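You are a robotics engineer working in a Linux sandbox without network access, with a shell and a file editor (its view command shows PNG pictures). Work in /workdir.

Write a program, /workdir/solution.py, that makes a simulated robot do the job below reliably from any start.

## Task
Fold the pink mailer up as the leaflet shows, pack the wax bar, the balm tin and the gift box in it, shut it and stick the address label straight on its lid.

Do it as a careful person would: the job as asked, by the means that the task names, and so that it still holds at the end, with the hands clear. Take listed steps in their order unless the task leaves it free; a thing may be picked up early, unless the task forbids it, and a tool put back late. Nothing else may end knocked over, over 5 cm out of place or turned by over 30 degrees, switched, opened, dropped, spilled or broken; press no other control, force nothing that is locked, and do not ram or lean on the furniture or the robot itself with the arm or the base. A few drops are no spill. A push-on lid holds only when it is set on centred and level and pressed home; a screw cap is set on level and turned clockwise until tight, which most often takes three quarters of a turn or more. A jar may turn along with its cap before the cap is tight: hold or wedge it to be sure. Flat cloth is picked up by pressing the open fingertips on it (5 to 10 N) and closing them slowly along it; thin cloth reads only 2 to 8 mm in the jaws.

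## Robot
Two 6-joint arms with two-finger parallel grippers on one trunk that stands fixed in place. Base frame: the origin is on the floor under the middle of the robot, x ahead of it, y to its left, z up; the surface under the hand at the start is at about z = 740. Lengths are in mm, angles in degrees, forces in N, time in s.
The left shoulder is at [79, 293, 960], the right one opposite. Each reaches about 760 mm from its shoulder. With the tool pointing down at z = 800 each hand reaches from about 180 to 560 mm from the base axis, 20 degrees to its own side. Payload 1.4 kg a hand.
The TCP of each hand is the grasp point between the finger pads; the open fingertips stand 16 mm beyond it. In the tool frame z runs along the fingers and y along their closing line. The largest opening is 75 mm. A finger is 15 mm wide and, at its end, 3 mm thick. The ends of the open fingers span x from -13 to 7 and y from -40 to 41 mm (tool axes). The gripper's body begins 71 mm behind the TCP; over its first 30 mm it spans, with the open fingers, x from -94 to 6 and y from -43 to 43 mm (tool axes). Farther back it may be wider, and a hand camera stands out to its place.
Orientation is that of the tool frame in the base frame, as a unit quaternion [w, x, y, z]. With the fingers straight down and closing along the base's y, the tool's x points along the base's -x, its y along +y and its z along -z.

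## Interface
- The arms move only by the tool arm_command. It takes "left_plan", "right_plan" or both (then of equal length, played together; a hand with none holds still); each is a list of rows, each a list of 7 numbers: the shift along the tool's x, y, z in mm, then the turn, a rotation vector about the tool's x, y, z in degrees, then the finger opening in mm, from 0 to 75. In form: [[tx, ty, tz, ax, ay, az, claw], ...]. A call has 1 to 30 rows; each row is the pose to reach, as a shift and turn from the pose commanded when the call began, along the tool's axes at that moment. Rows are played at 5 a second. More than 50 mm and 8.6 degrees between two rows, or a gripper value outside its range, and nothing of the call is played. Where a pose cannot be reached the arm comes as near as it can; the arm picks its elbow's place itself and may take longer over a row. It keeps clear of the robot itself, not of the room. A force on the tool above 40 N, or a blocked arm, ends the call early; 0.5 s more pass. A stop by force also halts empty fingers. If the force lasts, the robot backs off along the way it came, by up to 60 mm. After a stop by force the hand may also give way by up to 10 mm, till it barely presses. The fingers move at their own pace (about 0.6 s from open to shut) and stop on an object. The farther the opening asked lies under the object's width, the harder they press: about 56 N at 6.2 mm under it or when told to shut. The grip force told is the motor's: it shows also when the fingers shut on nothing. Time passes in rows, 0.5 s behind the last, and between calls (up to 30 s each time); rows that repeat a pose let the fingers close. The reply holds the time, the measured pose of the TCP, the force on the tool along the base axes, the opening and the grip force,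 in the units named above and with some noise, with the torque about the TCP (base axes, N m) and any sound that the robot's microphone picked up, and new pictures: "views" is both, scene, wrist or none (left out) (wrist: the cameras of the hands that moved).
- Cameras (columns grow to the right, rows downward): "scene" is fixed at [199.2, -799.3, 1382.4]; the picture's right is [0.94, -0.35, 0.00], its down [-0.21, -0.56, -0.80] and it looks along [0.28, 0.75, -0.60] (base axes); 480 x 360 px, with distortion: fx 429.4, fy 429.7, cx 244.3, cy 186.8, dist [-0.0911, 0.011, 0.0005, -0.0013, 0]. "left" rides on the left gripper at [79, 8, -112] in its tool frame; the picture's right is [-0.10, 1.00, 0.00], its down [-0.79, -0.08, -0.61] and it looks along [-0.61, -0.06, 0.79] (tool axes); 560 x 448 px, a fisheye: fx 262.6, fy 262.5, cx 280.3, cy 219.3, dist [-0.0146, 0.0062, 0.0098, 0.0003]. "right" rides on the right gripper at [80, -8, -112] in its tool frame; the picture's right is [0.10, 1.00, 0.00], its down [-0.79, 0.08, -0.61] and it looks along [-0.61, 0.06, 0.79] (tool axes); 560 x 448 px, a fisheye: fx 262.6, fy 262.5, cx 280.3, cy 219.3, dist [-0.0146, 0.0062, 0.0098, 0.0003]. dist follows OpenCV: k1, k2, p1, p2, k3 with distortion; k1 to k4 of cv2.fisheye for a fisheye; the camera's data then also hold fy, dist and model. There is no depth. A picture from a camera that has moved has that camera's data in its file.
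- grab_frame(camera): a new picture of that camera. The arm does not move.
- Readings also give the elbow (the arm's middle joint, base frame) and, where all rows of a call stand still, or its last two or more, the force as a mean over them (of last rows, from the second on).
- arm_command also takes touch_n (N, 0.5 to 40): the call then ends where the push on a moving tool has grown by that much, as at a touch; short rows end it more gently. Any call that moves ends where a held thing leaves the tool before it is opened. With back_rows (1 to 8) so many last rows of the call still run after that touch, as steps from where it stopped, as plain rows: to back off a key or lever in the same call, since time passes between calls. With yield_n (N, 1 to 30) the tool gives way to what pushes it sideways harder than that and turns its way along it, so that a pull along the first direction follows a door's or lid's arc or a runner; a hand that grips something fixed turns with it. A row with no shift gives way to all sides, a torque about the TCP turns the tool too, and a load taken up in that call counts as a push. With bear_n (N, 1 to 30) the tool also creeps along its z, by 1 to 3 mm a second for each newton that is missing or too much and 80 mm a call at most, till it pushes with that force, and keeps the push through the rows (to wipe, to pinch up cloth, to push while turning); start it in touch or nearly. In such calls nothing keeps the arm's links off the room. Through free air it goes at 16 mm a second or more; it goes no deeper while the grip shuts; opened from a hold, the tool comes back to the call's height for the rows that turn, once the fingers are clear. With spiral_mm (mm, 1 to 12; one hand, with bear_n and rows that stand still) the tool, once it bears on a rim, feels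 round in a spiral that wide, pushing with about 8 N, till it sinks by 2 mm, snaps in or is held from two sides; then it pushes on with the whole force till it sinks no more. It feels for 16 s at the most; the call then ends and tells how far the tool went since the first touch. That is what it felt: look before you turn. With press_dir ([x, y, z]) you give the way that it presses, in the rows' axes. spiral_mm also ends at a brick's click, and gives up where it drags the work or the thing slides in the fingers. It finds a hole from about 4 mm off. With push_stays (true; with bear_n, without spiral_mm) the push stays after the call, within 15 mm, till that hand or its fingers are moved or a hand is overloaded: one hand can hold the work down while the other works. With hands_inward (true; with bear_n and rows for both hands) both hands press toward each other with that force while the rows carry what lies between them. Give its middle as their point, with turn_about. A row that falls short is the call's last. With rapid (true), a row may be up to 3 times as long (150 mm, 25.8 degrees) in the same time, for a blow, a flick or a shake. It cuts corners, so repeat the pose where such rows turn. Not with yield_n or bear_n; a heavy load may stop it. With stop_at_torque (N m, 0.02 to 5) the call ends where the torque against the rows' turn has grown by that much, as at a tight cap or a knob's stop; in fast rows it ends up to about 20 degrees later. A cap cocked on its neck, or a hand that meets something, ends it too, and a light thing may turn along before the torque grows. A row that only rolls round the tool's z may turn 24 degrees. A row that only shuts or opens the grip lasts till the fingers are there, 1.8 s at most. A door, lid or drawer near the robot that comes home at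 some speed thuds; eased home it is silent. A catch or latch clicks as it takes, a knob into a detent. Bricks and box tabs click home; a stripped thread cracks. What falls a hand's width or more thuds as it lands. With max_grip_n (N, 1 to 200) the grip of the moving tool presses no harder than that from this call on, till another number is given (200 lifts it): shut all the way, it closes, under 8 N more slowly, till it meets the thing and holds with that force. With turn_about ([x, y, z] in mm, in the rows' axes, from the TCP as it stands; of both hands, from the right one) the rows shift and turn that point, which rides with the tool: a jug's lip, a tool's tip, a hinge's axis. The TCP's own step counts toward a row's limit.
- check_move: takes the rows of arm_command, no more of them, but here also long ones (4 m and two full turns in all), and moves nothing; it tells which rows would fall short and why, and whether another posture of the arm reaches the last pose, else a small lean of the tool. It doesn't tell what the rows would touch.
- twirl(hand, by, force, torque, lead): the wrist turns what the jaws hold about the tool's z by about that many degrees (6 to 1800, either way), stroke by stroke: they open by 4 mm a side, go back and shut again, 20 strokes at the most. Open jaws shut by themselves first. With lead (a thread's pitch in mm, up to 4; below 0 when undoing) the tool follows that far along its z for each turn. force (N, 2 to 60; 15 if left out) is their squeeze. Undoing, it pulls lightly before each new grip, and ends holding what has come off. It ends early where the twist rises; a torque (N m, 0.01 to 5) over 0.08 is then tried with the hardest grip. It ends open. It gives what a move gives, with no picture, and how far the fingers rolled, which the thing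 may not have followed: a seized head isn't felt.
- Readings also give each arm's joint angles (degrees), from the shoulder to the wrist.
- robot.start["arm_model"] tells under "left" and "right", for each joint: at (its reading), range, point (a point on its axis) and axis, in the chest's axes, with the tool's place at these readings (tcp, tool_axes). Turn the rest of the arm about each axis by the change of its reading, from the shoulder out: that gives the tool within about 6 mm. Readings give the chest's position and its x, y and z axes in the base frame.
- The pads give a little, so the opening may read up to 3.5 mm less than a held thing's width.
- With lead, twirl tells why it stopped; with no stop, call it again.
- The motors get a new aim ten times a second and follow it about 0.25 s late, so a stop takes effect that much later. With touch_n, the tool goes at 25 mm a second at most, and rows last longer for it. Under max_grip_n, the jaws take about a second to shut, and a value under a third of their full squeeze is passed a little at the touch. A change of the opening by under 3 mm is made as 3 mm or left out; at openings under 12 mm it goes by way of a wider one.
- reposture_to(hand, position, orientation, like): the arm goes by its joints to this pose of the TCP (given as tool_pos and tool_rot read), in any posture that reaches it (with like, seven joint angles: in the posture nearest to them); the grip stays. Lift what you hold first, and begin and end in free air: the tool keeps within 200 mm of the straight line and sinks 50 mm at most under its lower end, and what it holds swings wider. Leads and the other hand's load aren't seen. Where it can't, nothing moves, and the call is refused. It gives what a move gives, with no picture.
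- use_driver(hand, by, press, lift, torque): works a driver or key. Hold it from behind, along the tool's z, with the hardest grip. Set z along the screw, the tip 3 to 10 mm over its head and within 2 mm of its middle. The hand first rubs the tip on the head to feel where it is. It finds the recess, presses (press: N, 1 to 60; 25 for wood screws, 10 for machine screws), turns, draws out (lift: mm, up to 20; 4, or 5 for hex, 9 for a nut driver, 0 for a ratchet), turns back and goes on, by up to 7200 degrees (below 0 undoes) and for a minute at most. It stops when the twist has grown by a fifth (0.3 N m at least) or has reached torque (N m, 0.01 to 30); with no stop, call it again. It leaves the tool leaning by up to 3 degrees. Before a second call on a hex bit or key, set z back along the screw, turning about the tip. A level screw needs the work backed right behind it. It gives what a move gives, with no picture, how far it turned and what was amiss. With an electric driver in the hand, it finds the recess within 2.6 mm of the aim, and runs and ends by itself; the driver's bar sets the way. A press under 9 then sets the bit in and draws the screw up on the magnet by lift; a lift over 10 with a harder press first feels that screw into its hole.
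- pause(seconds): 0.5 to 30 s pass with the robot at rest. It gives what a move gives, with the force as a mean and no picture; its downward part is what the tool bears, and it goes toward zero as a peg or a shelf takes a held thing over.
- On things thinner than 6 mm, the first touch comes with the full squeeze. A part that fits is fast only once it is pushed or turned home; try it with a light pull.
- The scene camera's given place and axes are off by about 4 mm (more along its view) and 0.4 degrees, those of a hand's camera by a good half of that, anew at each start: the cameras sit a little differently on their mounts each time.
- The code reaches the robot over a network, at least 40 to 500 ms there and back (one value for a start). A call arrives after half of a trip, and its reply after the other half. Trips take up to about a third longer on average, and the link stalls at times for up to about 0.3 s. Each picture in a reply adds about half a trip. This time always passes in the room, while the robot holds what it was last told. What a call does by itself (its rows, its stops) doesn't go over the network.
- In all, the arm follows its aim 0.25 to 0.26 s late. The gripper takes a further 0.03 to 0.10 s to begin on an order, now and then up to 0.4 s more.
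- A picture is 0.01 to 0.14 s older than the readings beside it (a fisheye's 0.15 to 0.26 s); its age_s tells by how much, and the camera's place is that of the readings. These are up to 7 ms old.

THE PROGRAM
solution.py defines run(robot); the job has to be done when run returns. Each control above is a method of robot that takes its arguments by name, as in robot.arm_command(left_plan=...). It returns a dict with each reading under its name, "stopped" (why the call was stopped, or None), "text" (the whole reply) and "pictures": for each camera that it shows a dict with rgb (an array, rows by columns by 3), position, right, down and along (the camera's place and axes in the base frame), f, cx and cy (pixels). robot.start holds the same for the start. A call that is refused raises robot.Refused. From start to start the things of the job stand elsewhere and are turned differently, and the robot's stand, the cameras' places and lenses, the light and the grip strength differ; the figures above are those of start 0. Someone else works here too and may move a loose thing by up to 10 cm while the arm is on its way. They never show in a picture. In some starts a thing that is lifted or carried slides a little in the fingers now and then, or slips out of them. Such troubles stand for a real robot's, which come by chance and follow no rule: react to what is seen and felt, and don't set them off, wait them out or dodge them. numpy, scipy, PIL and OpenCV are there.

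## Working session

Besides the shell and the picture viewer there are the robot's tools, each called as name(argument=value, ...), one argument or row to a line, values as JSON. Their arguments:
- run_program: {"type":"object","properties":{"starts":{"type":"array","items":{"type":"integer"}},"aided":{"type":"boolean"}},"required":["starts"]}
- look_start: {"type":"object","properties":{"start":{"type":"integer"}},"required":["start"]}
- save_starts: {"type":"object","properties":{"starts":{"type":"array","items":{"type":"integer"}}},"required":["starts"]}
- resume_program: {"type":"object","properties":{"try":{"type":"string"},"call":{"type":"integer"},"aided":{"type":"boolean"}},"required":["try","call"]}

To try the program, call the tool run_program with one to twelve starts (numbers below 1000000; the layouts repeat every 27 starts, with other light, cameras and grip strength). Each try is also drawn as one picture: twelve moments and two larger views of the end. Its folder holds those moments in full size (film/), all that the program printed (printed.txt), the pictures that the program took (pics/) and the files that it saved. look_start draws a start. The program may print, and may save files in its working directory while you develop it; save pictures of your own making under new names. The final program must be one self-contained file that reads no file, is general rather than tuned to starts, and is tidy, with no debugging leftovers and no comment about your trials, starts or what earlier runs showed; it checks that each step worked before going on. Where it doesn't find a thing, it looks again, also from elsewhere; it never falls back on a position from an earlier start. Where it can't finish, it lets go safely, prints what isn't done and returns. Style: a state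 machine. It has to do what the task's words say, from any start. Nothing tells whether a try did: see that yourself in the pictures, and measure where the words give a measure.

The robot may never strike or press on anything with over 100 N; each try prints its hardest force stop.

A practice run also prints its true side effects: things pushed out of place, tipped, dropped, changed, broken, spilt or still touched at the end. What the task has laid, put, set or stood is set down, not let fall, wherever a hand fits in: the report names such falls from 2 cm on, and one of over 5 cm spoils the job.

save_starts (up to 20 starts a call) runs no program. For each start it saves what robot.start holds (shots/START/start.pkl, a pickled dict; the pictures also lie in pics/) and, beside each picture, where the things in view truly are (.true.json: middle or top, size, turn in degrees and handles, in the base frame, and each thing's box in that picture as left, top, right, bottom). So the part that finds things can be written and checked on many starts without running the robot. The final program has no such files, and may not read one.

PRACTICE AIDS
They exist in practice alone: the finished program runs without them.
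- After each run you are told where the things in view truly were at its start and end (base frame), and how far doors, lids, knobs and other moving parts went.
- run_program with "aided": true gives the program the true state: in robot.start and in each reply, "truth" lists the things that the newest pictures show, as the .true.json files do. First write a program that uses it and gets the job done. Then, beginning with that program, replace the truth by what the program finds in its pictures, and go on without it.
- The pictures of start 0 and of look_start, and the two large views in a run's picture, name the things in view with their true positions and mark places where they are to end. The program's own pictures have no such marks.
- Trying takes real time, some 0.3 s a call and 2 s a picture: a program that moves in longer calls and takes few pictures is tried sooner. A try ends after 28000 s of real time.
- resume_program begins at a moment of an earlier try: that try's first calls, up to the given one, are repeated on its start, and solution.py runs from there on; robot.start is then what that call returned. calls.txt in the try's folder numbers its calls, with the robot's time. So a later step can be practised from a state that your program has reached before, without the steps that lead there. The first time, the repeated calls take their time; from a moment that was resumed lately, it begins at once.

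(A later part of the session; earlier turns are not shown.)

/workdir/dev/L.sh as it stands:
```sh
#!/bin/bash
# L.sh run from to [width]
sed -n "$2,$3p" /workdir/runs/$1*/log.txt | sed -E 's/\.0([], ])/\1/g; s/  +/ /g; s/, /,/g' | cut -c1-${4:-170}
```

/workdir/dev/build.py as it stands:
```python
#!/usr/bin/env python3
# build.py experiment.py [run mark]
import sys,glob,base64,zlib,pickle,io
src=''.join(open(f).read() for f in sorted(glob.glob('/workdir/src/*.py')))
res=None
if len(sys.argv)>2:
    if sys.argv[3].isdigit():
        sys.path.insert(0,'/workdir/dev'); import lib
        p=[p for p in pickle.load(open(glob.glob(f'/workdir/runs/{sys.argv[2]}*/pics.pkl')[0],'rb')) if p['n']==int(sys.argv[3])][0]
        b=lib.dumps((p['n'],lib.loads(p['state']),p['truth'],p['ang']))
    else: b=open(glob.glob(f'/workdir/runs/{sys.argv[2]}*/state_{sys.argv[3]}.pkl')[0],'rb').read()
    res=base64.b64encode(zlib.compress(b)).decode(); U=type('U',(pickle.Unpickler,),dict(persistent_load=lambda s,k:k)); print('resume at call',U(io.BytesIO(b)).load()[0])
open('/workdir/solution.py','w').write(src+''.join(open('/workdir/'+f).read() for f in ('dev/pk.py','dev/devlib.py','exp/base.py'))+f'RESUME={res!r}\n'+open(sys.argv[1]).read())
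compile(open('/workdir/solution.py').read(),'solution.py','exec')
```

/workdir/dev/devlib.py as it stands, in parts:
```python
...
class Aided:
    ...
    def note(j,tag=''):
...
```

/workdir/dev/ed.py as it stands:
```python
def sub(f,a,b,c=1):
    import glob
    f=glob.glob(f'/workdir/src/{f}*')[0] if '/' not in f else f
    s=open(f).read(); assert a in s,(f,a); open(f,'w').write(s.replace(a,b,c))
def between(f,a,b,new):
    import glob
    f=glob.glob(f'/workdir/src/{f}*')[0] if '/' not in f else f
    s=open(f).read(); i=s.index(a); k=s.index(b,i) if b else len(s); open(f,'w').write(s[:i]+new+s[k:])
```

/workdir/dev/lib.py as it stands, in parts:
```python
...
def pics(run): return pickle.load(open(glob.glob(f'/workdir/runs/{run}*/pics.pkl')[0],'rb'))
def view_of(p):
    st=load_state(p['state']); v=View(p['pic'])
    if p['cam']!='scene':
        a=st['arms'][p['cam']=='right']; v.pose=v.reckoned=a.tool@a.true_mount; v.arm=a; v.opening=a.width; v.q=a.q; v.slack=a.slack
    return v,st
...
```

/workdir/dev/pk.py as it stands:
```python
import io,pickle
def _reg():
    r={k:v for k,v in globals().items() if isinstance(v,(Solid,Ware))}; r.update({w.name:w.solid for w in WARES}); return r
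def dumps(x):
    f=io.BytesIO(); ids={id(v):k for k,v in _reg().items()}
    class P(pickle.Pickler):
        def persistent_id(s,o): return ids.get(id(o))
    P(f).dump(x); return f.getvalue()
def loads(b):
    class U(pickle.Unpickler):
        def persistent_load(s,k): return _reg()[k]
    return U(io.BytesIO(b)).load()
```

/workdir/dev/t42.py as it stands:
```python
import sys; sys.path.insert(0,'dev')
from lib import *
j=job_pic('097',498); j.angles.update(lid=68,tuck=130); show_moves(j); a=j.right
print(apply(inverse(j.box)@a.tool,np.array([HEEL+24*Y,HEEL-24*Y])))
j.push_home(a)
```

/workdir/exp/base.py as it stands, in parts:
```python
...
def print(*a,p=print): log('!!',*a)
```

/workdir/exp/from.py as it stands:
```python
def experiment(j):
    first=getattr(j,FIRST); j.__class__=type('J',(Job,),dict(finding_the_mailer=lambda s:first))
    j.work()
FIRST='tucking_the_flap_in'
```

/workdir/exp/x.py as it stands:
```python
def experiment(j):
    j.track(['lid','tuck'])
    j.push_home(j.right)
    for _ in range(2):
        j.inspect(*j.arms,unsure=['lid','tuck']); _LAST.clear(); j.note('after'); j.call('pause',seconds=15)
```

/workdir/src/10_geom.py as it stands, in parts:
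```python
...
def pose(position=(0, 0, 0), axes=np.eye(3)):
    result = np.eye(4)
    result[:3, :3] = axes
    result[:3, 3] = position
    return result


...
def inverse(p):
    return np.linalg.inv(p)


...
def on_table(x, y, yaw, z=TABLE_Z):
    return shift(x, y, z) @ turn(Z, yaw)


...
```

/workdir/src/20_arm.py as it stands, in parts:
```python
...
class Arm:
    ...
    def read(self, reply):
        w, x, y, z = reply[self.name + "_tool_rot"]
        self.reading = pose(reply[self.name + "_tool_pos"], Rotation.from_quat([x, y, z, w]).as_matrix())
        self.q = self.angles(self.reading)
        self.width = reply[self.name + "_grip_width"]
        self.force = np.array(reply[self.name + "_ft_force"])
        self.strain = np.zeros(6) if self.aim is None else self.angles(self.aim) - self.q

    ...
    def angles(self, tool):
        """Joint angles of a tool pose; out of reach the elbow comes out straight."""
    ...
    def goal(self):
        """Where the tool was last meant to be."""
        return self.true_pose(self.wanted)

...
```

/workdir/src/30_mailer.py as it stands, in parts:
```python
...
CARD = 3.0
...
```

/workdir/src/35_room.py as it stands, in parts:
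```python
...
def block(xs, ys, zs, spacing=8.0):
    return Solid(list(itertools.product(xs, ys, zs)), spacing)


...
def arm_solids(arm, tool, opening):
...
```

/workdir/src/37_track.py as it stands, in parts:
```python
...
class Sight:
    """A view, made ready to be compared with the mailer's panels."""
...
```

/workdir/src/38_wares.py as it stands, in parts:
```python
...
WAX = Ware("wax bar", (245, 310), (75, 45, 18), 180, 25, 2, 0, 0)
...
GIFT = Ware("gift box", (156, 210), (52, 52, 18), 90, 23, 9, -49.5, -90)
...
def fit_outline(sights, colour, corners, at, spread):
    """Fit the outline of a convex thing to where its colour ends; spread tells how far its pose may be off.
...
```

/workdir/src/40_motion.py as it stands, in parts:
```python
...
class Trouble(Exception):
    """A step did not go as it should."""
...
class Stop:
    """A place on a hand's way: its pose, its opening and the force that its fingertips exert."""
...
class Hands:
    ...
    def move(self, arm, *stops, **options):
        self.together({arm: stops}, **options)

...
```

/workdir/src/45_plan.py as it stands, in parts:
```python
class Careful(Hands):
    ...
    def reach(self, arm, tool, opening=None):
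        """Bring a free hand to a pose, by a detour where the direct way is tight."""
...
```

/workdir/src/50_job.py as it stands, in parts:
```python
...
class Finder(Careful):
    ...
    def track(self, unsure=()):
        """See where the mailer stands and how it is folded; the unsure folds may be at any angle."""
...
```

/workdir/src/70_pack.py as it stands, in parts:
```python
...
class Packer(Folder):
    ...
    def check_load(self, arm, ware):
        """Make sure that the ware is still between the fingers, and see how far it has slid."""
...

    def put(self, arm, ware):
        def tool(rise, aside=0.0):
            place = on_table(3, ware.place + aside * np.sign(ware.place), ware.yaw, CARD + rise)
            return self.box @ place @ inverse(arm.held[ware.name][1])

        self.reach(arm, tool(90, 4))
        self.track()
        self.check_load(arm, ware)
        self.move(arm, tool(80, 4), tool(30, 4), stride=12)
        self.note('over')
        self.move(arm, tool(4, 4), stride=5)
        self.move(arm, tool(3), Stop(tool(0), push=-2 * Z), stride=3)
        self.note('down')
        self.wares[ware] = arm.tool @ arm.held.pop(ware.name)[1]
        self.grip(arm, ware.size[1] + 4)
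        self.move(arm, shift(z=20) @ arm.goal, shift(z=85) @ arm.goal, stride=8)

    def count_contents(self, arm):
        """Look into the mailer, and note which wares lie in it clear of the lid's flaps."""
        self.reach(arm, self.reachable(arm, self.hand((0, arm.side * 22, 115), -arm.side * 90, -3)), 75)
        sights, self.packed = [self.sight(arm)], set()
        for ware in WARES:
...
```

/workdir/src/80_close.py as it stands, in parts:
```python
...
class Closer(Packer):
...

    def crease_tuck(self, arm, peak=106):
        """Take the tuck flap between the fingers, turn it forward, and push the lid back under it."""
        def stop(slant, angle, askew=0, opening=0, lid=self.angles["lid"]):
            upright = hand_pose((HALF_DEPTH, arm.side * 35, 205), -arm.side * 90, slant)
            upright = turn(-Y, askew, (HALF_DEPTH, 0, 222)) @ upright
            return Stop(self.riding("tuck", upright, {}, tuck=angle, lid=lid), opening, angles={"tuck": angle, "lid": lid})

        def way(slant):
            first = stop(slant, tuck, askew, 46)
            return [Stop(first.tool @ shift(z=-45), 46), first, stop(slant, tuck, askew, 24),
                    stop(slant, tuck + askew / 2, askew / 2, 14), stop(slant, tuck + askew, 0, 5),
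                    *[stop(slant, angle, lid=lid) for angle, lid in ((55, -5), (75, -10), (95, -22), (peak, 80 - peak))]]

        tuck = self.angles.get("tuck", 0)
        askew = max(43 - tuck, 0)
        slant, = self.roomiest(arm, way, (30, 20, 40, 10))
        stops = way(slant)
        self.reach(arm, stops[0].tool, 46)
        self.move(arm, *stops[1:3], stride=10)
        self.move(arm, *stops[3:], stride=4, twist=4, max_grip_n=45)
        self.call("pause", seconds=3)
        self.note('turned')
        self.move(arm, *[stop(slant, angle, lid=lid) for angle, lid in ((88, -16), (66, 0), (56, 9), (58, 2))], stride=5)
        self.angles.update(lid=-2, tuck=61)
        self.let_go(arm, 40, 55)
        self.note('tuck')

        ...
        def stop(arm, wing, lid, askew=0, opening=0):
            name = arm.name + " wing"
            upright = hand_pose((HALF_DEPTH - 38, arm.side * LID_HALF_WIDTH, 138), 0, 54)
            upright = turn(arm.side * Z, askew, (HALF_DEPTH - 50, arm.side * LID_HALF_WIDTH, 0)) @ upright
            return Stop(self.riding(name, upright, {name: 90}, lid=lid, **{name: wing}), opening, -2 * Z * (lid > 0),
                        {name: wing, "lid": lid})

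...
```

resume_program(
  try="097_start0",
  call=498,
  aided=true,
)

```text
start 0: the program ran to its end; ended at 1246 s after 14 calls; force stops 0; side effects: none; picture: runs/099_start0/film.png
truly, at the start (base frame, mm): pink mailer middle [362.0, -96.0, 741.0], turned -73.0 degrees; wax bar middle [435.0, 245.0, 753.0], turned -79.0 degrees; pink mailer inside top [366.0, -95.0, 743.0], turned -73.0 degrees; balm tin middle [350.0, 224.0, 753.0], turned -68.0 degrees; gift box middle [521.0, 266.0, 753.0], turned -72.0 degrees; address label middle [431.0, -420.0, 815.0], turned -54.0 degrees; pink mailer left inner wall middle [303.0, 92.0, 741.0], turned to 0.0 degrees (shut 90.0, open 0.0); order tray middle [435.0, 245.0, 744.0], turned -76.0 degrees; pink mailer left wall top middle [313.0, 58.0, 741.0], turned to 0.0 degrees (shut 90.0, open 0.0); pink mailer front wall middle [277.0, -123.0, 741.0], turned to 0.0 degrees (shut 90.0, open 0.0); pink mailer left back ear middle [411.0, 40.0, 741.0], turned to 0.0 degrees (shut 90.0, open 0.0); pink mailer left outer wall middle [324.0, 24.0, 741.0], turned to -0.0 degrees (shut 90.0, open 0.0); pink mailer right front ear middle [313.0, -232.0, 741.0], turned to -0.0 degrees (shut 90.0, open 0.0); pink mailer right outer wall middle [400.0, -216.0, 741.0], turned to -0.0 degrees (shut 90.0, open 0.0); pink mailer left lid wing middle [499.0, 58.0, 741.0], turned to 0.0 degrees (shut 90.0, open 0.0); pink mailer right wall top middle [410.0, -251.0, 741.0], turned to 0.0 degrees (shut 90.0, open 0.0)
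truly, at the end (base frame, mm): wax bar middle [423.0, -18.0, 752.0], turned -6.0 degrees; balm tin middle [423.0, 32.0, 752.0], turned -139.0 degrees; gift box middle [425.0, -69.0, 752.0], turned 175.0 degrees; address label middle [431.0, -420.0, 815.0], turned -54.0 degrees; pink mailer right lid wing middle [439.0, -103.0, 834.0], turned to 88.6 degrees (shut 90.0, open 0.0); pink mailer left lid wing middle [446.0, 61.0, 834.0], turned to 90.4 degrees (shut 90.0, open 0.0); pink mailer right wall top middle [435.0, -111.0, 807.0], turned to 89.5 degrees (shut 90.0, open 0.0); pink mailer left wall top middle [443.0, 70.0, 807.0], turned to 87.7 degrees (shut 90.0, open 0.0); pink mailer right outer wall middle [435.0, -114.0, 774.0], turned to 89.6 degrees (shut 90.0, open 0.0); pink mailer tuck flap middle [406.0, -19.0, 872.0], turned to 93.6 degrees (shut 90.0, open 0.0); pink mailer right inner wall middle [435.0, -107.0, 775.0], turned to 89.9 degrees (shut 90.0, open 0.0); pink mailer left outer wall middle [443.0, 73.0, 774.0], turned to 89.6 degrees (shut 90.0, open 0.0); pink mailer left inner wall middle [443.0, 66.0, 775.0], turned to 91.7 degrees (shut 90.0, open 0.0); pink mailer lid middle [461.0, -21.0, 849.0], turned to 39.1 degrees (shut 90.0, open 0.0); order tray middle [435.0, 245.0, 744.0], turned -76.0 degrees; pink mailer front wall middle [382.0, -18.0, 774.0], turned to 89.6 degrees (shut 90.0, open 0.0)
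truly, parts that move: pink mailer left inner wall turns from 90 (shut) to 0 (open) degrees: 0 at the start, 0 to 91.7 on the way, 91.7 at the end; pink mailer left wall top turns from 90 (shut) to 0 (open) degrees: 0 at the start, 0 to 87.7 on the way, 87.7 at the end; pink mailer front wall turns from 90 (shut) to 0 (open) degrees: 0 at the start, 0 to 89.6 on the way, 89.6 at the end; pink mailer left back ear turns from 90 (shut) to 0 (open) degrees: 0 at the start, 0 to 0 on the way, 0 at the end; pink mailer left outer wall turns from 90 (shut) to 0 (open) degrees: -0 at the start, -0 to 89.6 on the way, 89.6 at the end; pink mailer right front ear turns from 90 (shut) to 0 (open) degrees: -0 at the start, -0 to -0 on the way, -0 at the end; pink mailer right outer wall turns from 90 (shut) to 0 (open) degrees: -0 at the start, -0 to 89.6 on the way, 89.6 at the end; pink mailer left lid wing turns from 90 (shut) to 0 (open) degrees: 0 at the start, 0 to 90.4 on the way, 90.4 at the end
```

```bash
cd /workdir && dev/L.sh 099 2 90 200 | grep -v ware
```

```text
[501] home [438,-21,741] -3 0 front=89.6 back=90 lid=60 tuck=118 LW=90 LO=90 LT=88 RW=89 RO=90 RT=90 RI=90 | l (-30,164,177) (1,1,2) F(1,-1,-1) w75 r (-6,-11,95) (21,3,17) F(-2,-3,16) w65
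[503] shut back=89.4 | r (-6,-11,95) (21,2,17) F(-2,-2,17) w65
[508] seen (429,-20,-3) [-2.3 1.2 -0.1] sh0.96 lid=39/39 tuck=93/94 LW=92/90 RW=89/89
[508] after [438,-21,741] -3 0 front=89.6 lid=39 tuck=94 LW=90 LO=90 LT=88 LI=92 RW=89 RO=90 RT=90 RI=90 | l (-29,163,177) (1,1,2) F(0,0,0) w75 r (-25,-151,173) (0,0,-2) F(1,0,-1) w75
[511] seen (429,-20,-3) [-2.4 1. -0. ] sh0.96 front=90/90 back=90 lid=39/39 tuck=93/94 LFE=90 LBE=90 LW=92/90 LO=90/90 LT=90/88 LI=90/92 RFE=90 RBE=90 RW=91/89 RO=90/90 RT=90/90 RI=90/90
[511] after [438,-21,741] -3 0 front=89.6 lid=39 tuck=94 LW=90 LO=90 LT=88 LI=92 RW=89 RO=90 RT=90 RI=90 | l (-29,163,177) (1,1,2) F(0,-1,-2) w75 r (-25,-152,173) (0,-1,-2) F(2,1,0) w75
== mark end 512 t 1245.9
real 84.94 cpu 12.32 pics 6
```

```bash
cd /workdir && cat > /tmp/e.py <<'EOF'
exec(open('dev/ed.py').read())
between('80','        self.move(arm, stop(0.4, 2,',"        self.note('home')",'''        self.move(arm, stop(0.2, 9, lid + 1, 0, 4), stop(0.45, 22, lid + 2, -1.5, 4), stop(0.7, 30, lid + 5, -2, 4.5),
                  stop(1, 30, 80, -2, 5), stop(1, 30, 90, -1, 8), stride=3, twist=2)
''')
EOF
python3 /tmp/e.py; python3 dev/t42.py | tail -5;  python3 dev/build.py exp/x.py 097 498
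```

```text
r [-43. -18.  59.] [  9. -18.  85.] 58 [ 0.  0. -4.] 39
r [-60. -18.  67.] [  8. -18.  84.] 71 [-1.5  0.1 -4. ] 47
r [-66. -18.  79.] [  7. -18.  82.] 74 [-2.   0.1 -4.5] 51
r [-66. -18.  91.] [  6. -18.  76.] 74 [-2.   0.1 -5. ] 43
r [-67. -18.  82.] [  5. -18.  67.] 74 [-1.   0.1 -8. ] 43
resume at call 498
```

resume_program(
  try="097_start0",
  call=498,
  aided=true,
)

```text
start 0: the program ran to its end; ended at 1248 s after 15 calls; force stops 0; side effects: none; picture: runs/100_start0/film.png
truly, at the start (base frame, mm): pink mailer middle [362.0, -96.0, 741.0], turned -73.0 degrees; wax bar middle [435.0, 245.0, 753.0], turned -79.0 degrees; pink mailer inside top [366.0, -95.0, 743.0], turned -73.0 degrees; balm tin middle [350.0, 224.0, 753.0], turned -68.0 degrees; gift box middle [521.0, 266.0, 753.0], turned -72.0 degrees; address label middle [431.0, -420.0, 815.0], turned -54.0 degrees; pink mailer left inner wall middle [303.0, 92.0, 741.0], turned to 0.0 degrees (shut 90.0, open 0.0); order tray middle [435.0, 245.0, 744.0], turned -76.0 degrees; pink mailer left wall top middle [313.0, 58.0, 741.0], turned to 0.0 degrees (shut 90.0, open 0.0); pink mailer front wall middle [277.0, -123.0, 741.0], turned to 0.0 degrees (shut 90.0, open 0.0); pink mailer left back ear middle [411.0, 40.0, 741.0], turned to 0.0 degrees (shut 90.0, open 0.0); pink mailer left outer wall middle [324.0, 24.0, 741.0], turned to -0.0 degrees (shut 90.0, open 0.0); pink mailer right front ear middle [313.0, -232.0, 741.0], turned to -0.0 degrees (shut 90.0, open 0.0); pink mailer right outer wall middle [400.0, -216.0, 741.0], turned to -0.0 degrees (shut 90.0, open 0.0); pink mailer left lid wing middle [499.0, 58.0, 741.0], turned to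 0.0 degrees (shut 90.0, open 0.0); pink mailer right wall top middle [410.0, -251.0, 741.0], turned to 0.0 degrees (shut 90.0, open 0.0)
truly, at the end (base frame, mm): pink mailer middle [431.0, -22.0, 741.0], turned -94.0 degrees; wax bar middle [417.0, -19.0, 752.0], turned -6.0 degrees; balm tin middle [418.0, 32.0, 752.0], turned -139.0 degrees; gift box middle [418.0, -70.0, 752.0], turned 174.0 degrees; address label middle [431.0, -420.0, 815.0], turned -54.0 degrees; pink mailer right lid wing middle [423.0, -104.0, 822.0], turned to 88.6 degrees (shut 90.0, open 0.0); pink mailer right wall top middle [425.0, -112.0, 807.0], turned to 89.5 degrees (shut 90.0, open 0.0); pink mailer left lid wing middle [434.0, 60.0, 822.0], turned to 90.4 degrees (shut 90.0, open 0.0); pink mailer left wall top middle [437.0, 68.0, 807.0], turned to 87.7 degrees (shut 90.0, open 0.0); pink mailer right outer wall middle [425.0, -115.0, 774.0], turned to 89.6 degrees (shut 90.0, open 0.0); pink mailer right inner wall middle [426.0, -108.0, 775.0], turned to 89.9 degrees (shut 90.0, open 0.0); pink mailer left outer wall middle [437.0, 71.0, 774.0], turned to 89.6 degrees (shut 90.0, open 0.0); pink mailer tuck flap middle [384.0, -19.0, 851.0], turned to 93.4 degrees (shut 90.0, open 0.0); pink mailer left inner wall middle [437.0, 64.0, 775.0], turned to 91.7 degrees (shut 90.0, open 0.0); pink mailer lid middle [443.0, -23.0, 841.0], turned to 50.4 degrees (shut 90.0, open 0.0); order tray middle [435.0, 245.0, 744.0], turned -76.0 degrees
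truly, parts that move: pink mailer left inner wall turns from 90 (shut) to 0 (open) degrees: 0 at the start, 0 to 91.7 on the way, 91.7 at the end; pink mailer left wall top turns from 90 (shut) to 0 (open) degrees: 0 at the start, 0 to 87.7 on the way, 87.7 at the end; pink mailer front wall turns from 90 (shut) to 0 (open) degrees: 0 at the start, 0 to 89.6 on the way, 89.3 at the end; pink mailer left back ear turns from 90 (shut) to 0 (open) degrees: 0 at the start, 0 to 0 on the way, 0 at the end; pink mailer left outer wall turns from 90 (shut) to 0 (open) degrees: -0 at the start, -0 to 89.6 on the way, 89.6 at the end; pink mailer right front ear turns from 90 (shut) to 0 (open) degrees: -0 at the start, -0 to -0 on the way, -0 at the end; pink mailer right outer wall turns from 90 (shut) to 0 (open) degrees: -0 at the start, -0 to 89.6 on the way, 89.6 at the end; pink mailer left lid wing turns from 90 (shut) to 0 (open) degrees: 0 at the start, 0 to 90.4 on the way, 90.4 at the end
```

```bash
cd /workdir && dev/L.sh 100 2 90 200 | grep -v ware
```

```text
[502] home [438,-21,741] -3 0 front=89.3 back=91.2 lid=82 tuck=97 LW=90 LO=90 LT=88 RW=89 RO=90 RT=90 RI=90 | l (-30,164,177) (1,1,2) F(0,-1,-1) w75 r (-20,-12,81) (12,2,2) F(0,0,10) w74
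[504] shut | r (-16,-14,80) (15,0,1) F(2,0,12) w74
[509] seen (422,-22,-4) [-1.1 0.8 -0.3] sh0.96 lid=52/50 tuck=93/93 LW=106/90 RW=92/89
[509] after [431,-22,741] -4 0 lid=50 tuck=93 LW=90 LO=90 LT=88 LI=92 RW=89 RO=90 RT=90 RI=90 | l (-26,165,177) (1,1,2) F(0,0,-1) w75 r (-14,-149,174) (1,0,-1) F(1,1,-1) w74
[512] seen (422,-22,-4) [-0.5 0.9 -0.2] sh0.96 front=90 back=90 lid=52/50 tuck=93/93 LFE=90 LBE=90 LW=98/90 LO=90/90 LT=90/88 LI=90/92 RFE=90 RBE=90 RW=94/89 RO=90/90 RT=90/90 RI=90/90
[512] after [431,-22,741] -4 0 lid=50 tuck=93 LW=90 LO=90 LT=88 LI=92 RW=89 RO=90 RT=90 RI=90 | l (-26,165,177) (1,1,2) F(0,0,-1) w75 r (-14,-150,174) (1,-1,-1) F(2,0,0) w74
== mark end 513 t 1248.3
real 87.42 cpu 12.83 pics 6
```

```bash
cd /workdir && cat src/38_wares.py; dev/L.sh 076 1 200 190 | sed -n '/mark packing0/,$p' | head -50; dev/L.sh 077 1 60 190
```

```text
# ---------------------------------------------------------------- the wares and the label
# A ware's frame lies under its middle. That of the label lies at its middle,
# with x running from its free end into the feeder.

TRAY_Z, FEEDER_Z = TABLE_Z + 4, TABLE_Z + 75
LABEL_HALF = np.array([45.0, 30.0, 0.0])
LABEL_CORNERS = LABEL_HALF * [(1, 1, 0), (1, -1, 0), (-1, -1, 0), (-1, 1, 0)]
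LABEL = block((-45, 45), (-30, 30), (-4, 1))
FEEDER = block((-21, 97), (-60, 60), (-75, -1))
STAND = Solid([(x, y, z) for x, z in ((0, 0), (110, 260), (180, 0)) for y in (-300, 300)], 100.0)
TRAY = block((-140, 140), (-65, 65), (0, 9))
CONTENTS = block((-40, 44), (-80, 80), (CARD, 22))


class Ware:
    """A thing to pack. The fingers close along its y; place and yaw are given in the mailer's frame."""

    def __init__(self, name, hues, size, symmetry, pitch, short, place, yaw):
        self.name, self.hues, self.size, self.symmetry = name, hues, np.array(size, float), symmetry
        self.pitch, self.short, self.place, self.yaw = pitch, short, place, yaw
        self.solid = block(*np.outer(size[:2], (-0.5, 0.5)), (0, size[2]))
        self.round = symmetry < 90
        disc = np.array([(22.5 * cos(a), 22.5 * sin(a), size[2]) for a in range(0, 360, 15)])
        self.coloured = disc if self.round else self.solid.corners

    def colour(self, view):
        """How much each pixel looks like this ware, with its lettering filled in."""
        hue, saturation, value = np.moveaxis(cv2.cvtColor(cv2.GaussianBlur(view.rgb, (0, 0), 0.7), cv2.COLOR_RGB2HSV), -1, 0)
        low, high = self.hues
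        return filled(ramp(np.minimum(hue - low, high - hue), -4, 4) * ramp(saturation * value / (value + 20), 0.12, 0.3), 15)


WAX = Ware("wax bar", (245, 310), (75, 45, 18), 180, 25, 2, 0, 0)
TIN = Ware("balm tin", (100, 160), (52, 52, 19), 10, 10, 2, 49.5, -90)
GIFT = Ware("gift box", (156, 210), (52, 52, 18), 90, 23, 9, -49.5, -90)
WARES = [WAX, TIN, GIFT]


def filled(image, size):
    return cv2.morphologyEx(image.astype(np.float32), cv2.MORPH_CLOSE, cv2.getStructuringElement(cv2.MORPH_ELLIPSE, (size, size)))


def paper(view):
    """How much each pixel looks like white paper, with the print filled in."""
    low, high = view.rgb.min(-1), view.rgb.max(-1)
    return filled(ramp(low, 90, 170) * ramp(low / (high + 1), 0.66, 0.86), 7)


def find_ware(sights, ware):
    """Rough pose of a ware, and how well it matches."""
    def top(size):
        return [ware.coloured * size]

    return find_flat([(sight.view, ware.colour(sight.view) * (sight.free > 1e3)) for sight in sights],
                     [(top(1.6), -0.3), (top(1.25), 0), (top(1), 1)], TRAY_Z + ware.size[2], range(0, ware.symmetry, 10))


def find_feeder(sights):
    """Rough pose of the white label on the dark feeder, and how well it matches."""
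    def votes(view):
        dark = (view.light < 125) & (view.rgb[..., 2] > 0.85 * view.rgb[..., 0])
        return np.where(paper(view) > 0.5, 1, -1.0 * dark)

    top = FEEDER.corners[ConvexHull(FEEDER.corners[:, :2]).vertices]
    return find_flat([(sight.view, votes(sight.view) * (sight.free > 1e3)) for sight in sights],
                     [([top], -0.5), ([LABEL_CORNERS], 1)], FEEDER_Z, range(-90, 91, 5))


def find_stand(sights, box):
    """The foot of the leaflet's stand, where the tan table behind the blank gives way to paper, and how clear it is."""
    xs, ys = np.arange(220, 480, 2.0), np.arange(-220, 221, 8.0)
    frames = [on_table(*box[:2, 3], yaw) for yaw in range(-30, 31, 2)]
    points = np.vstack([apply(frame, np.array([(x, y, 0) for y in ys for x in xs])) for frame in frames])
    rises = []
    for sight in sights:
        view, pixels = sight.view, sight.view.project(points)
        red, _, blue = np.moveaxis(np.log(view.rgb + 10), -1, 0)
        hidden = ((sight.depths(stacked(box, {}), unit(apply(inverse(view.pose), points))).min(0) < 1e4)
                  | (sample(sight.free, pixels, 0) < 1e3) | (sample(view.light, pixels, 0) < 50))
        white = cv2.blur(np.where(hidden, -1e3, sample(2 * blue - red, pixels, 0)).reshape(-1, len(xs)), (5, 1))
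        white[white < 0] = np.nan
        rises.append(np.tanh(np.maximum(white[:, 7:] - white[:, :-7], -0.1) / 0.6).reshape(len(frames), len(ys), -1))
    scores = np.nansum(rises, (0, 2)) / (np.isfinite(rises).sum((0, 2)) + 10)
    i, j = np.unravel_index(scores.argmax(), scores.shape)
    return frames[i] @ shift(xs[j + 3]), scores[i, j]


def fit_outline(sights, colour, corners, at, spread):
    """Fit the outline of a convex thing to where its colour ends; spread tells how far its pose may be off.

    Gives the pose, and the share of the outline that was found.
    """
    fields, six = [colour(sight.view) for sight in sights], np.zeros(6)

    def outline(sight, field, reach):
        view, now = sight.view, at @ nudge(six)
        ahead = apply(inverse(pointing(view.pose[:3, 3], now[:3, 3] - view.pose[:3, 3])) @ now, corners)
        hull = corners[ConvexHull(ahead[:, :2] / ahead[:, 2:], qhull_options="QJ").vertices]
        rows = [(a + (b - a) * part, unit(b - a)) for a, b in zip(hull, np.roll(hull, 1, 0))
                for part in np.linspace(0, 1, 3 + int(np.linalg.norm(b - a) / 4))[1:-1]]
        local, along = np.moveaxis(rows, 1, 0)
        points = apply(now, local)
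        pixels, normals = edge_normals(view, points, along @ now[:3, :3].T, unit(points - apply(now, corners.mean(0))))
        offset, clarity = strongest(fall(sample(field, across(pixels, normals, reach))))
        free = np.linalg.norm(points - view.pose[:3, 3], axis=1) < sample(sight.free, pixels, 0)
        return view, local, pixels + normals * offset[:, None], normals * (free & (clarity > 0.35))[:, None]

    def misses(six):
        return np.hstack([((view.project(apply(at @ nudge(six), local)) - pixels) * normals).sum(1)
                          for view, local, pixels, normals in found])

    for reach in (24, 12, 6, 3):
        found = [outline(sight, field, reach) for sight, field in zip(sights, fields)]
        six = settle(lambda six: misses(six) / 2, six, 0, np.add(spread, 0.01), 0.4 + reach / 8)[0]
    seen = np.hstack([normals.any(1) for *_, normals in found])
    return at @ nudge(six), np.mean(seen & (np.abs(misses(six)) < 2.5))
== mark packing0 298 t 732.1
 at wax (14,255,4) 0.88 0.68 [ 5.7 0.8 -0.2 1.7] 0
 at wax (10,251,3) 0.95 0.99 [ 1.6 -3.4 -1. -0.4] 0
[305] gripped [427,-4,741] 0 0 back=88.9 | l (8,251,7) (-1,-2,-3) F(0,0,2) w44 r (-39,-85,113) (0,0,0) F(2,1,-1) w36
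[309] seen (419,-5,-1) [ 0.3 -0.3 -0.7] sh0.98 RFE=90/90 RBE=90/90 RO=90/90 RT=90/90 RI=90/90
[314] seen (418,-6,-1) [-1.4 -0.8 -0.2] sh0.97 
 at wax (3,2,92) [-0.1 0.1 1.7 -0. 1.3 0. ] 0.58 [ 5.5 -1.3 -2.6 0.4] 1
[316] over | l (0,1,35) (-2,1,-3) F(1,0,-1) w44 r (-21,-154,176) (0,0,1) F(0,1,-2) w75
[318] down | l (-2,2,6) (-3,2,-2) F(0,-1,3) w44
 at wax (-4,-4,4) 0.76 0.56 [-0. -5.4 0.9 -0.5] 0
== mark packing1 322 t 778.9
 at balm (-75,228,4) 0.86 1 [ 1.3 -0. 0.5 -0. ] 0
 at balm (-75,229,4) 0.84 1 [ 1.4 0.4 0.5 -0. ] 0
[329] gripped | l (-77,229,8) (0,0,-1) F(-1,0,1) w50
[332] seen (419,-5,-1) [-0.1 0. -0.2] sh0.97 
[335] seen (419,-6,-1) [-0.5 -1. -0.3] sh0.99 
 at balm (2,54,93) [ 0.3 -0.1 1. 0. 0.4 -0. ] 0.79 [ 0.6 -1.3 0.2 -0. ] 0
[337] over | l (1,55,35) (-2,0,-2) F(0,0,1) w50
[339] down | l (1,53,7) (-2,1,0) F(1,1,4) w50
 at wax (-5,-3,4) 0.74 0.54 [ 0.2 -5.3 0.8 -1.7] 0
!! Trouble while packing: the balm tin does not lie in its place.
!! Not done: packing,and the steps after it.
== mark None 347 t 820.8
== mark end 347 t 820.8
real 571.34 cpu 23.77 pics 24
== mark packing1 322 t 778.9
 at balm (-76,228,4) 0.85 1 [ 0.5 -0.1 0.5 -0. ] 0
 at balm (-75,229,4) 0.84 1 [ 1.2 0.2 0.5 -0. ] 0
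[329] gripped [427,-4,741] 0 0 front=89.4 back=88.9 LFE=90 LBE=90 LO=90 LI=91 RFE=90 RBE=90 RO=90 RT=90 RI=90 | l (-78,230,8) (-1,0,-2) F(0,0,0) w50 r (-22,-154,175) (-1,0,0) F(0,0,-1) w75
[332] seen (419,-5,-1) [-0.1 0.2 -0.3] sh0.97 front=90/89 back=90/89 lid=-31 LFE=90/90 LBE=90 LO=90/90 LT=90/89 LI=90 RFE=90/90 RBE=90/90 RO=90/90 RT=90/90 RI=90/90
[335] seen (419,-6,-1) [-0.3 -0.8 -0.3] sh0.99 
 at balm (3,52,94) [ 1.2 -0. 1.8 0. 0.1 -0. ] 0.81 [ 0.6 -1.1 0. -0. ] 0
[337] over lid=-29 LT=89 | l (0,56,34) (-3,-1,-3) F(0,0,0) w50
[339] down | l (1,53,6) (-2,1,0) F(-1,0,3) w50
 at wax (-6,-1,4) 0.78 0.58 [-0.9 -3.1 0.8 -2. ] 0
 at balm (0,50,4) 0.6 1 [ 0. -1.5 1.2 -0. ] 0
== mark packing2 343 t 817.1
 at gift (97,271,4) 0.92 0.8 [ 3.7 0.1 -0.2 -2. ] 0
 at gift (97,272,3) 0.96 0.97 [ 4.4 1. -0.9 0.1] 0
[350] gripped | l (88,269,8) (-1,0,-2) F(0,1,1) w51
[352] seen (418,-4,-1) [-0.5 0.5 -0.5] sh0.97 
[357] seen (418,-5,-1) [-0.9 -0.4 -0.5] sh0.99 
 at gift (2,-53,91) [ 1.7 -0.1 -0.1 0. 2.3 -0. ] 0.53 [-0.1 -7.3 -3.7 1. ] 0
[359] over | l (2,-42,37) (-1,1,-3) F(0,0,1) w51
[361] down | l (2,-43,23) (-1,-4,13) F(-2,0,8) w51
 at wax (-5,-3,4) 0.8 0.61 [-0.3 -4.1 0.9 -0.4] 0
 at balm (0,50,4) 0.61 1 [-0.2 -1.2 1.2 -0. ] 0
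 at gift (2,-57,4) 0.84 0.71 [-1.1 -8.2 -8. -1.1] 21
== mark creasing_the_tuck_flap 365 t 861.5
[368] seen (418,-4,0) [-1.3 0.7 -0.1] sh0.98 
[374] seen (419,-6,-1) [-0.3 -0.2 -0.6] sh0.97 
 crease_tuck (40,) []
[376] astride [426,-5,741] 0 0 lid=-35 tuck=12 | l (7,88,47) (3,-4,2) F(0,-1,10) w9 r (140,-34,181) (1,1,-2) F(0,-2,3) w24
[378] turned [427,-5,742] 0 0 lid=-30 tuck=85 | r (87,-34,178) (-1,1,1) F(-2,-2,2) w2
[382] tuck tuck=47 | r (96,-70,232) (0,0,2) F(0,0,-1) w40
[385] seen (418,-6,-1) [-1. -0.7 -0.3] sh0.97 tuck=50
== mark folding_the_wings 388 t 916.2
[391] seen (419,-5,-1) [-0.5 -0.2 -0.1] sh0.98 
[394] astride [428,-4,742] 0 0 lid=-33 | l (99,122,119) (-1,0,-4) F(-1,0,1) w20 r (99,-120,119) (-2,3,-4) F(-1,-1,1) w20
 ! 395 stopped in row 7 (left hand): the held thing left the tool; the commanded pose is now the measured one
[398] turned [433,-9,742] 3 0 back=89.4 lid=-30 LW=88 RW=92 | l (63,80,147) (1,-2,0) F(-1,2,-2) w3 r (60,-82,145) (-2,0,-2) F(-2,-2,-1) w3
[399] raised [429,-9,742] 2 0 lid=1 | l (12,78,135) (-4,-3,-2) F(1,0,3) w3 r (10,-84,127) (-7,-3,-10) F(2,0,0) w3
[406] seen (428,-6,2) [ 0.2 -0. -0. ] sh0.97 lid=-9 LW=51/50 RW=55/54
== mark lowering_the_lid 406 t 960.8
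[409] touch [435,-5,741] 2 0 back=91.1 lid=-10 LW=50 RW=54 | l (62,75,170) (0,0,1) F(-2,0,0) w72 r (61,-75,169) (0,0,0) F(-2,-1,0) w71
[410] ('steer',[-1,-2.3,-1.4],[-1.1,2.3,-1.4]) [431,-5,741] 2 0 lid=-2 LW=65 RW=65 | l (49,70,168) (-7,1,-6) F(3,2,1) w56 r (47,-69,168) (-8,0,-5) F(3,-2,1) w57
[411] ('steer',[0.8,-4,-2.1],[0.8,4,-2.2]) [429,-6,741] 2 0 tuck=50 RW=73 | l (50,70,168) (1,5,-8) F(2,4,0) w45 r (48,-69,168) (-1,-4,-8) F(2,-4,0) w46
[412] ('steer',[0.3,-3.9,-1],[0.5,4,-1.1]) [427,-6,742] 2 1 back=91.7 lid=8 | l (30,71,167) (3,5,-5) F(3,2,0) w45 r (30,-69,167) (3,-4,-5) F(2,-3,0) w44
[413] ('steer',[0.1,-4.3,0.4],[0.1,3.9,0.5]) [425,-7,743] 3 2 lid=15 RW=71 | l (11,69,167) (5,3,2) F(3,5,-1) w45 r (12,-70,166) (6,-4,2) F(1,-4,0) w44
[414] ('steer',[-0.1,-5.1,0.8],[-0.3,4.6,1]) [416,-7,743] 3 1 lid=18 RW=59 | l (0,65,166) (11,-1,14) F(3,5,1) w45 r (0,-66,166) (12,0,13) F(2,-7,1) w44
[415] ('steer',[-1,-5.5,0.3],[-1.4,4.9,0.6]) [416,-7,743] 2 1 lid=21 tuck=70 LT=95 LI=85 RT=95 RI=86 | l (-6,64,164) (21,-2,27) F(2,6,2) w45 r (-7,-65,163) (20,1,26) F(3,-6,3) w44
[416] ('steer',[-2.3,-5.8,-1.6],[-2.4,5.4,-1.4]) [415,-7,742] 2 0 back=91.1 tuck=90 | l (-7,62,160) (32,-4,42) F(-1,10,9) w45 r (-7,-63,160) (32,3,42) F(0,-10,12) w44
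[418] relaxed [414,-7,742] 2 0 tuck=116 LW=63 | l (-20,70,131) (19,1,18) F(1,2,3) w54 r (-15,-70,138) (23,-1,24) F(1,-1,5) w53
[424] seen (403,-8,2) [0.1 0.5 0.3] sh0.94 lid=6 tuck=64/67 LW=69/50 RW=63/54
!! Trouble while lowering the lid: the lid stands at 6 degrees.
!! Not done: lowering the lid,and the steps after it.
== mark None 424 t 1011.2
== mark end 424 t 1011.2
real 466.22 cpu 36.89 pics 27
```

```bash
cd /workdir && cat > dev/t43.py <<'EOF'
import sys; sys.path.insert(0,'dev')
from lib import *
for run,w,ns in (('076',WAX,range(298,323)),('077',WAX,range(340,366)),('077',GIFT,range(343,360))):
  for p in pics(run):
    if p['n'] not in ns or p['cam']!='left' or w.name not in p['truth']: continue
    v,st=view_of(p); t=p['truth'][w.name]; tr=st['gauge']@on_table(*t['centre'][:2],t['yaw'],t['centre'][2]-9)
    d=np.linalg.norm(tr[:3,3]-v.pose[:3,3]); arm=v.arm
    S=Sight(v,[at for n,at in arm_solids(arm,arm.tool,arm.width).items() if n not in ("camera","wrist","wrist motor",w.name)])
    out=[]
    for sh,top in ((0,0),(1,0),(1.5,0),(1,1),(1.5,1)):
        c=block(*np.outer(w.size[:2]-2*sh,(-.5,.5)),(top,18-top)).corners
        at,share=fit_outline([S],w.colour,c,tr,(20,20,.5,0,0,15)); out+=[(at-tr)[:3,3].round(1),round(share,2),'|']
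    print(p['n'],w.name[:3],round(d),bool(arm.held),*out)
EOF
python3 dev/t43.py
```

```text
300 wax 330 False [ 5.5  0.8 -0.2] 0.68 | [ 3.9  0.3 -0.2] 0.99 | [ 3.4  0.3 -0.1] 0.99 | [ 3.8  0.2 -0.2] 0.99 | [ 3.5  0.2 -0.1] 0.99 |
303 wax 180 False [ 1.6 -3.4 -1. ] 0.99 | [ 1.4 -1.5 -0. ] 1.0 | [ 1.3 -0.7  0.4] 1.0 | [ 1.3 -0.9  0.3] 1.0 | [ 1.2 -0.   0.8] 1.0 |
308 wax 151 True [ 1.8 -5.6 -0.7] 0.62 | [ 1.5 -3.5  0.1] 0.64 | [ 1.4 -2.7  0.4] 0.71 | [ 1.2 -2.4  0.6] 0.69 | [ 1.1 -1.5  0.9] 0.67 |
313 wax 150 True [ 4.3 -0.3 -0.4] 0.47 | [ 2.4 -0.7  0.1] 0.54 | [ 1.9 -0.9  0. ] 0.49 | [ 1.4 -0.9  0.1] 0.64 | [ 0.7 -1.2  0.3] 0.56 |
315 wax 150 True [ 4.3 -0.3 -0.4] 0.47 | [ 2.4 -0.7  0.1] 0.57 | [ 2.  -0.9  0. ] 0.49 | [ 1.5 -0.9  0.1] 0.64 | [ 0.8 -1.2  0.3] 0.56 |
322 wax 234 False [ 0.  -5.4 -0.1] 0.56 | [ 0.5 -3.5 -0. ] 0.79 | [ 1.3 -3.5 -0.1] 0.76 | [ 0.7 -3.6 -0. ] 0.81 | [ 1.6 -3.6 -0.1] 0.76 |
343 wax 261 False [-0.9 -3.1 -0.2] 0.6 | [-0.4 -2.2 -0. ] 0.8 | [ 0.2 -2.2 -0. ] 0.79 | [-0.3 -2.3 -0. ] 0.81 | [ 0.4 -2.3 -0. ] 0.79 |
345 wax 408 False [  0.7 -12.4  -0. ] 0.65 | [  0.5 -11.4   0. ] 0.64 | [ 0.8 -8.5  0. ] 0.57 | [  0.8 -10.3   0.1] 0.63 | [ 1.1 -6.   0. ] 0.59 |
348 wax 273 False [0. 0. 0.] 0.0 | [0. 0. 0.] 0.0 | [0. 0. 0.] 0.0 | [0. 0. 0.] 0.0 | [0. 0. 0.] 0.0 |
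356 wax 200 True [-0.6 -7.6  0.1] 0.67 | [-0.1 -5.7  0.1] 0.66 | [ 0.4 -5.  -0. ] 0.71 | [ 0.  -5.3 -0. ] 0.77 | [ 0.7 -5.  -0. ] 0.8 |
358 wax 200 True [-0.5 -7.8  0.1] 0.67 | [-0.1 -5.9  0.1] 0.67 | [ 0.6 -5.2 -0. ] 0.7 | [-0.  -5.3  0. ] 0.8 | [ 0.8 -5.3 -0.1] 0.79 |
365 wax 261 False [-0.3 -4.1 -0.1] 0.65 | [ 0.4 -2.6 -0.1] 0.89 | [ 1.  -2.4 -0.1] 0.77 | [ 0.6 -2.6 -0.1] 0.84 | [ 1.3 -2.5 -0. ] 0.77 |
343 gif 313 False [0. 0. 0.] 0.0 | [0. 0. 0.] 0.0 | [0. 0. 0.] 0.0 | [0. 0. 0.] 0.0 | [0. 0. 0.] 0.0 |
345 gif 329 False [ 3.7  0.1 -0.2] 0.8 | [ 2.5 -0.2 -0.1] 1.0 | [ 2.3 -0.3 -0. ] 1.0 | [ 2.4 -0.2 -0.1] 1.0 | [ 2.3 -0.3  0. ] 1.0 |
348 gif 183 False [ 4.4  1.  -0.9] 0.97 | [ 2.9  0.7 -0.2] 1.0 | [2.2 0.5 0.3] 1.0 | [2.4 0.5 0.2] 1.0 | [1.6 0.3 0.6] 1.0 |
356 gif 157 True [ 1.2 -4.2 -0.2] 0.3 | [ 0.4 -3.1 -0.3] 0.42 | [-1.5 -2.3 -0.4] 0.48 | [ 0.1 -2.  -0.3] 0.53 | [-0.  -1.3 -0. ] 0.52 |
358 gif 157 True [ 1.2 -4.2 -0.2] 0.3 | [ 0.4 -3.1 -0.3] 0.42 | [-1.  -2.6 -0.4] 0.52 | [ 0.1 -2.  -0.3] 0.53 | [-0.  -1.3 -0. ] 0.52 |
```

```bash
cd /workdir && dev/L.sh 087 1 44 175
```

```text
== mark folding_the_wings 365 t 861.5
[368] seen (418,-4,0) [-1.6 0.6 -0.2] sh0.98 front=90/89 back=90 lid=-31 LFE=90/90 LBE=90 LO=90/90 LT=90/89 LI=90/91 RFE=90/90 RBE=90 RO=90/90 RT=90/90 RI=90/90
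[371] astride [427,-4,742] 0 0 back=89.4 lid=-32 LBE=90 LW=-2 LO=90 LT=89 LI=91 RBE=90 RO=90 RT=90 | l (98,123,118) (-2,1,-6) F(-1,-1,0) w20 r (99,-122,119) (-1,1,-5) F(-2,-1,
 ware wax (-5,1,12) 0
 ware balm (1,51,13) 0
 ware gift (2,-49,21) 21
[374] turned [436,2,745] -2 3 front=86 back=94 LFE=90 LW=60 RW=43 RI=90 | l (15,109,131) (2,6,0) F(1,0,-1) w2 r (16,-108,130) (-2,0,-2) F(1,1,-1) w2
 ware wax (-12,1,15) 3
 ware balm (-11,51,15) 3
 ware gift (-6,-50,15) 3
[376] turned [431,-3,743] 0 1 front=88.3 LW=56 RFE=90 RW=58 | l (11,106,128) (-2,4,-3) F(1,-1,-1) w2 r (11,-105,127) (-2,-3,-4) F(1,1,-1) w2
 ware balm (-14,51,14) 1
[382] seen (430,-4,-1) [0.5 0.4 0.3] sh0.98 lid=-2 LW=59/59 RW=58/58
== mark squaring_the_wings 382 t 919.2
[386] ('steer',[-0,-2,0],[0,2,0]) [437,-2,741] 0 0 back=90.6 lid=-4 LW=125 RW=124 | l (38,54,140) (-1,-2,3) F(3,2,-1) w46 r (36,-53,139) (-3,3,2) F(2,0,-1) w48
 ware wax (-15,1,12) 0
 ware gift (-9,-49,12) 0
[387] ('steer',[0.1,-1.8,-0.3],[0.2,1.6,-0.2]) [438,-2,741] 0 0 LW=133 RW=134 | l (38,42,137) (-2,-2,1) F(1,2,2) w43 r (38,-42,138) (-2,3,1) F(-1,-1,1) w43
 ware balm (-17,51,12) 0
[388] ('steer',[0.3,-1.5,-0.3],[0.3,1.1,-0.1]) [441,-2,741] 0 0 LW=142 RW=142 | l (45,33,138) (3,-2,1) F(-2,1,0) w37 r (44,-35,137) (2,1,0) F(-1,-1,1) w37
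[389] ('steer',[-0.1,-0.9,-0.2],[0.1,0.8,0]) [439,-1,741] 1 0 LW=150 RW=149 | l (45,28,137) (0,-4,0) F(-3,1,0) w31 r (45,-30,136) (0,2,-1) F(-2,-2,1) w32
[390] squeezed |
[395] seen (431,-2,0) [-1. 0.3 0. ] sh0.97 LW=85/85 RW=91/88
[399] ('steer',[0,-2,0],[-0,2,0]) [440,-2,741] 0 0 LW=124 RW=129 | l (38,53,142) (-3,-3,4) F(3,1,0) w49 r (39,-51,141) (-2,5,3) F(3,-1,-1) w44
[400] ('steer',[0.3,-1.7,-0.4],[0,1.2,-0.1]) [440,-3,741] 1 0 LW=134 RW=133 | l (40,43,137) (-2,-1,0) F(-1,1,0) w43 r (39,-41,138) (-2,3,0) F(0,0,-1) w43
[401] ('steer',[0.4,-1.4,-0.4],[0.1,0.6,-0]) [440,-7,741] 1 0 LW=149 RW=143 | l (47,31,136) (0,-1,-1) F(-3,0,0) w33 r (44,-36,137) (0,0,0) F(-2,0,0) w36
 ware gift (-12,-48,12) 0
[402] ('steer',[0.3,-1.2,-0.2],[0.1,0.6,-0]) [441,-8,741] 1 0 LW=155 RW=149 | l (49,27,137) (0,-2,0) F(-2,1,1) w27 r (47,-31,136) (0,2,-1) F(-2,-2,0) w32
[403] squeezed |
[408] seen (433,-8,1) [-1.1 0.4 -0.3] sh0.98 LW=90/91
== mark creasing_the_tuck_flap 408 t 1004.8
[413] seen (433,-7,1) [-1. 1.3 -0.3] sh0.98 
[418] turned [445,-8,742] 2 0 front=89.5 back=86 lid=-32 tuck=116 LW=91 RW=88 | l (-14,87,71) (1,-1,-2) F(1,1,18) w60 r (90,-33,161) (-2,2,1) F(-4,-2,2) w2
[422] tuck [444,-8,741] 2 0 back=90.6 tuck=67 | l (-58,121,10) (-44,33,-63) F(0,-1,6) w60 r (-22,-64,208) (0,0,0) F(1,0,-1) w40
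[425] seen (437,-8,1) [-0.2 0.2 -0.2] sh0.96 tuck=66
== mark lowering_the_lid 425 t 1049.0
[430] lowered [398,-5,741] 0 0 lid=35 tuck=84 | r (-55,1,92) (13,6,17) F(-2,-2,8) w75
 ware balm (-19,54,12) 0
[435] seen (386,-7,2) [-2.7 0. 0.4] sh0.90 lid=5
[438] seen (386,-5,1) [-3. 1.9 -0.1] sh0.96 
!! Trouble while lowering the lid: the lid stands at 5 degrees.
!! Not done: lowering the lid,and the steps after it.
== mark None 442 t 1098.9
== mark end 442 t 1098.9
```

```bash
cd /workdir && cat > /tmp/e.py <<'EOF'
exec(open('dev/ed.py').read())
sub('38',"self.coloured = disc if self.round else self.solid.corners","""rounding = np.sign(self.solid.corners - self.solid.middle) * (1.5, 1.5, 1)
        self.coloured = disc if self.round else self.solid.corners - rounding""")
sub('38','180, 25, 2, 0, 0)','180, 25, 2, (12, 0), 0)')
sub('38','10, 10, 2, 49.5, -90)','10, 10, 2, (3, 48.5), -90)')
sub('38','90, 23, 9, -49.5, -90)','90, 23, 9, (3, -48.5), -90)')
between('70','    def put(','        self.wares[ware] = arm.tool @','''    def put(self, arm, ware):
        """Lower a ware clear of its neighbour, then close up to that."""
        def tool(rise, aside=0.0):
            x, y = ware.place
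            return self.box @ on_table(x, y + aside * np.sign(y), ware.yaw, CARD + rise) @ inverse(arm.held[ware.name][1])

        self.reach(arm, tool(90, 5))
        self.track()
        self.check_load(arm, ware)
        self.move(arm, tool(80, 5), stride=12)
        for aside in (5, 10):
            self.move(arm, tool(28, aside), stride=12)
            self.move(arm, tool(4, aside), stride=5)
            if arm.tool[2, 3] < arm.goal[2, 3] + 6:
                break
        else:
            self.move(arm, tool(90, 5), stride=12)
            raise Trouble(f"the {ware.name} does not get down to the floor")
        self.move(arm, tool(3), Stop(tool(0), push=-2 * Z), stride=3)
        self.note('down')
''')
sub('80','def crease_tuck(self, arm, peak=106)','def crease_tuck(self, arm, peak=122)')
sub('80','for angle, lid in ((88, -16), (66, 0), (56, 9), (58, 2))]','for angle, lid in ((100, -24), (78, -4), (66, 9), (68, 2))]')
sub('80','self.angles.update(lid=-2, tuck=61)','self.angles.update(lid=-2, tuck=71)')
EOF
python3 /tmp/e.py; sed -i "s/^FIRST=.*/FIRST='packing'/" exp/from.py; python3 dev/build.py exp/from.py 076 packing0
```

```text
resume at call 298
```

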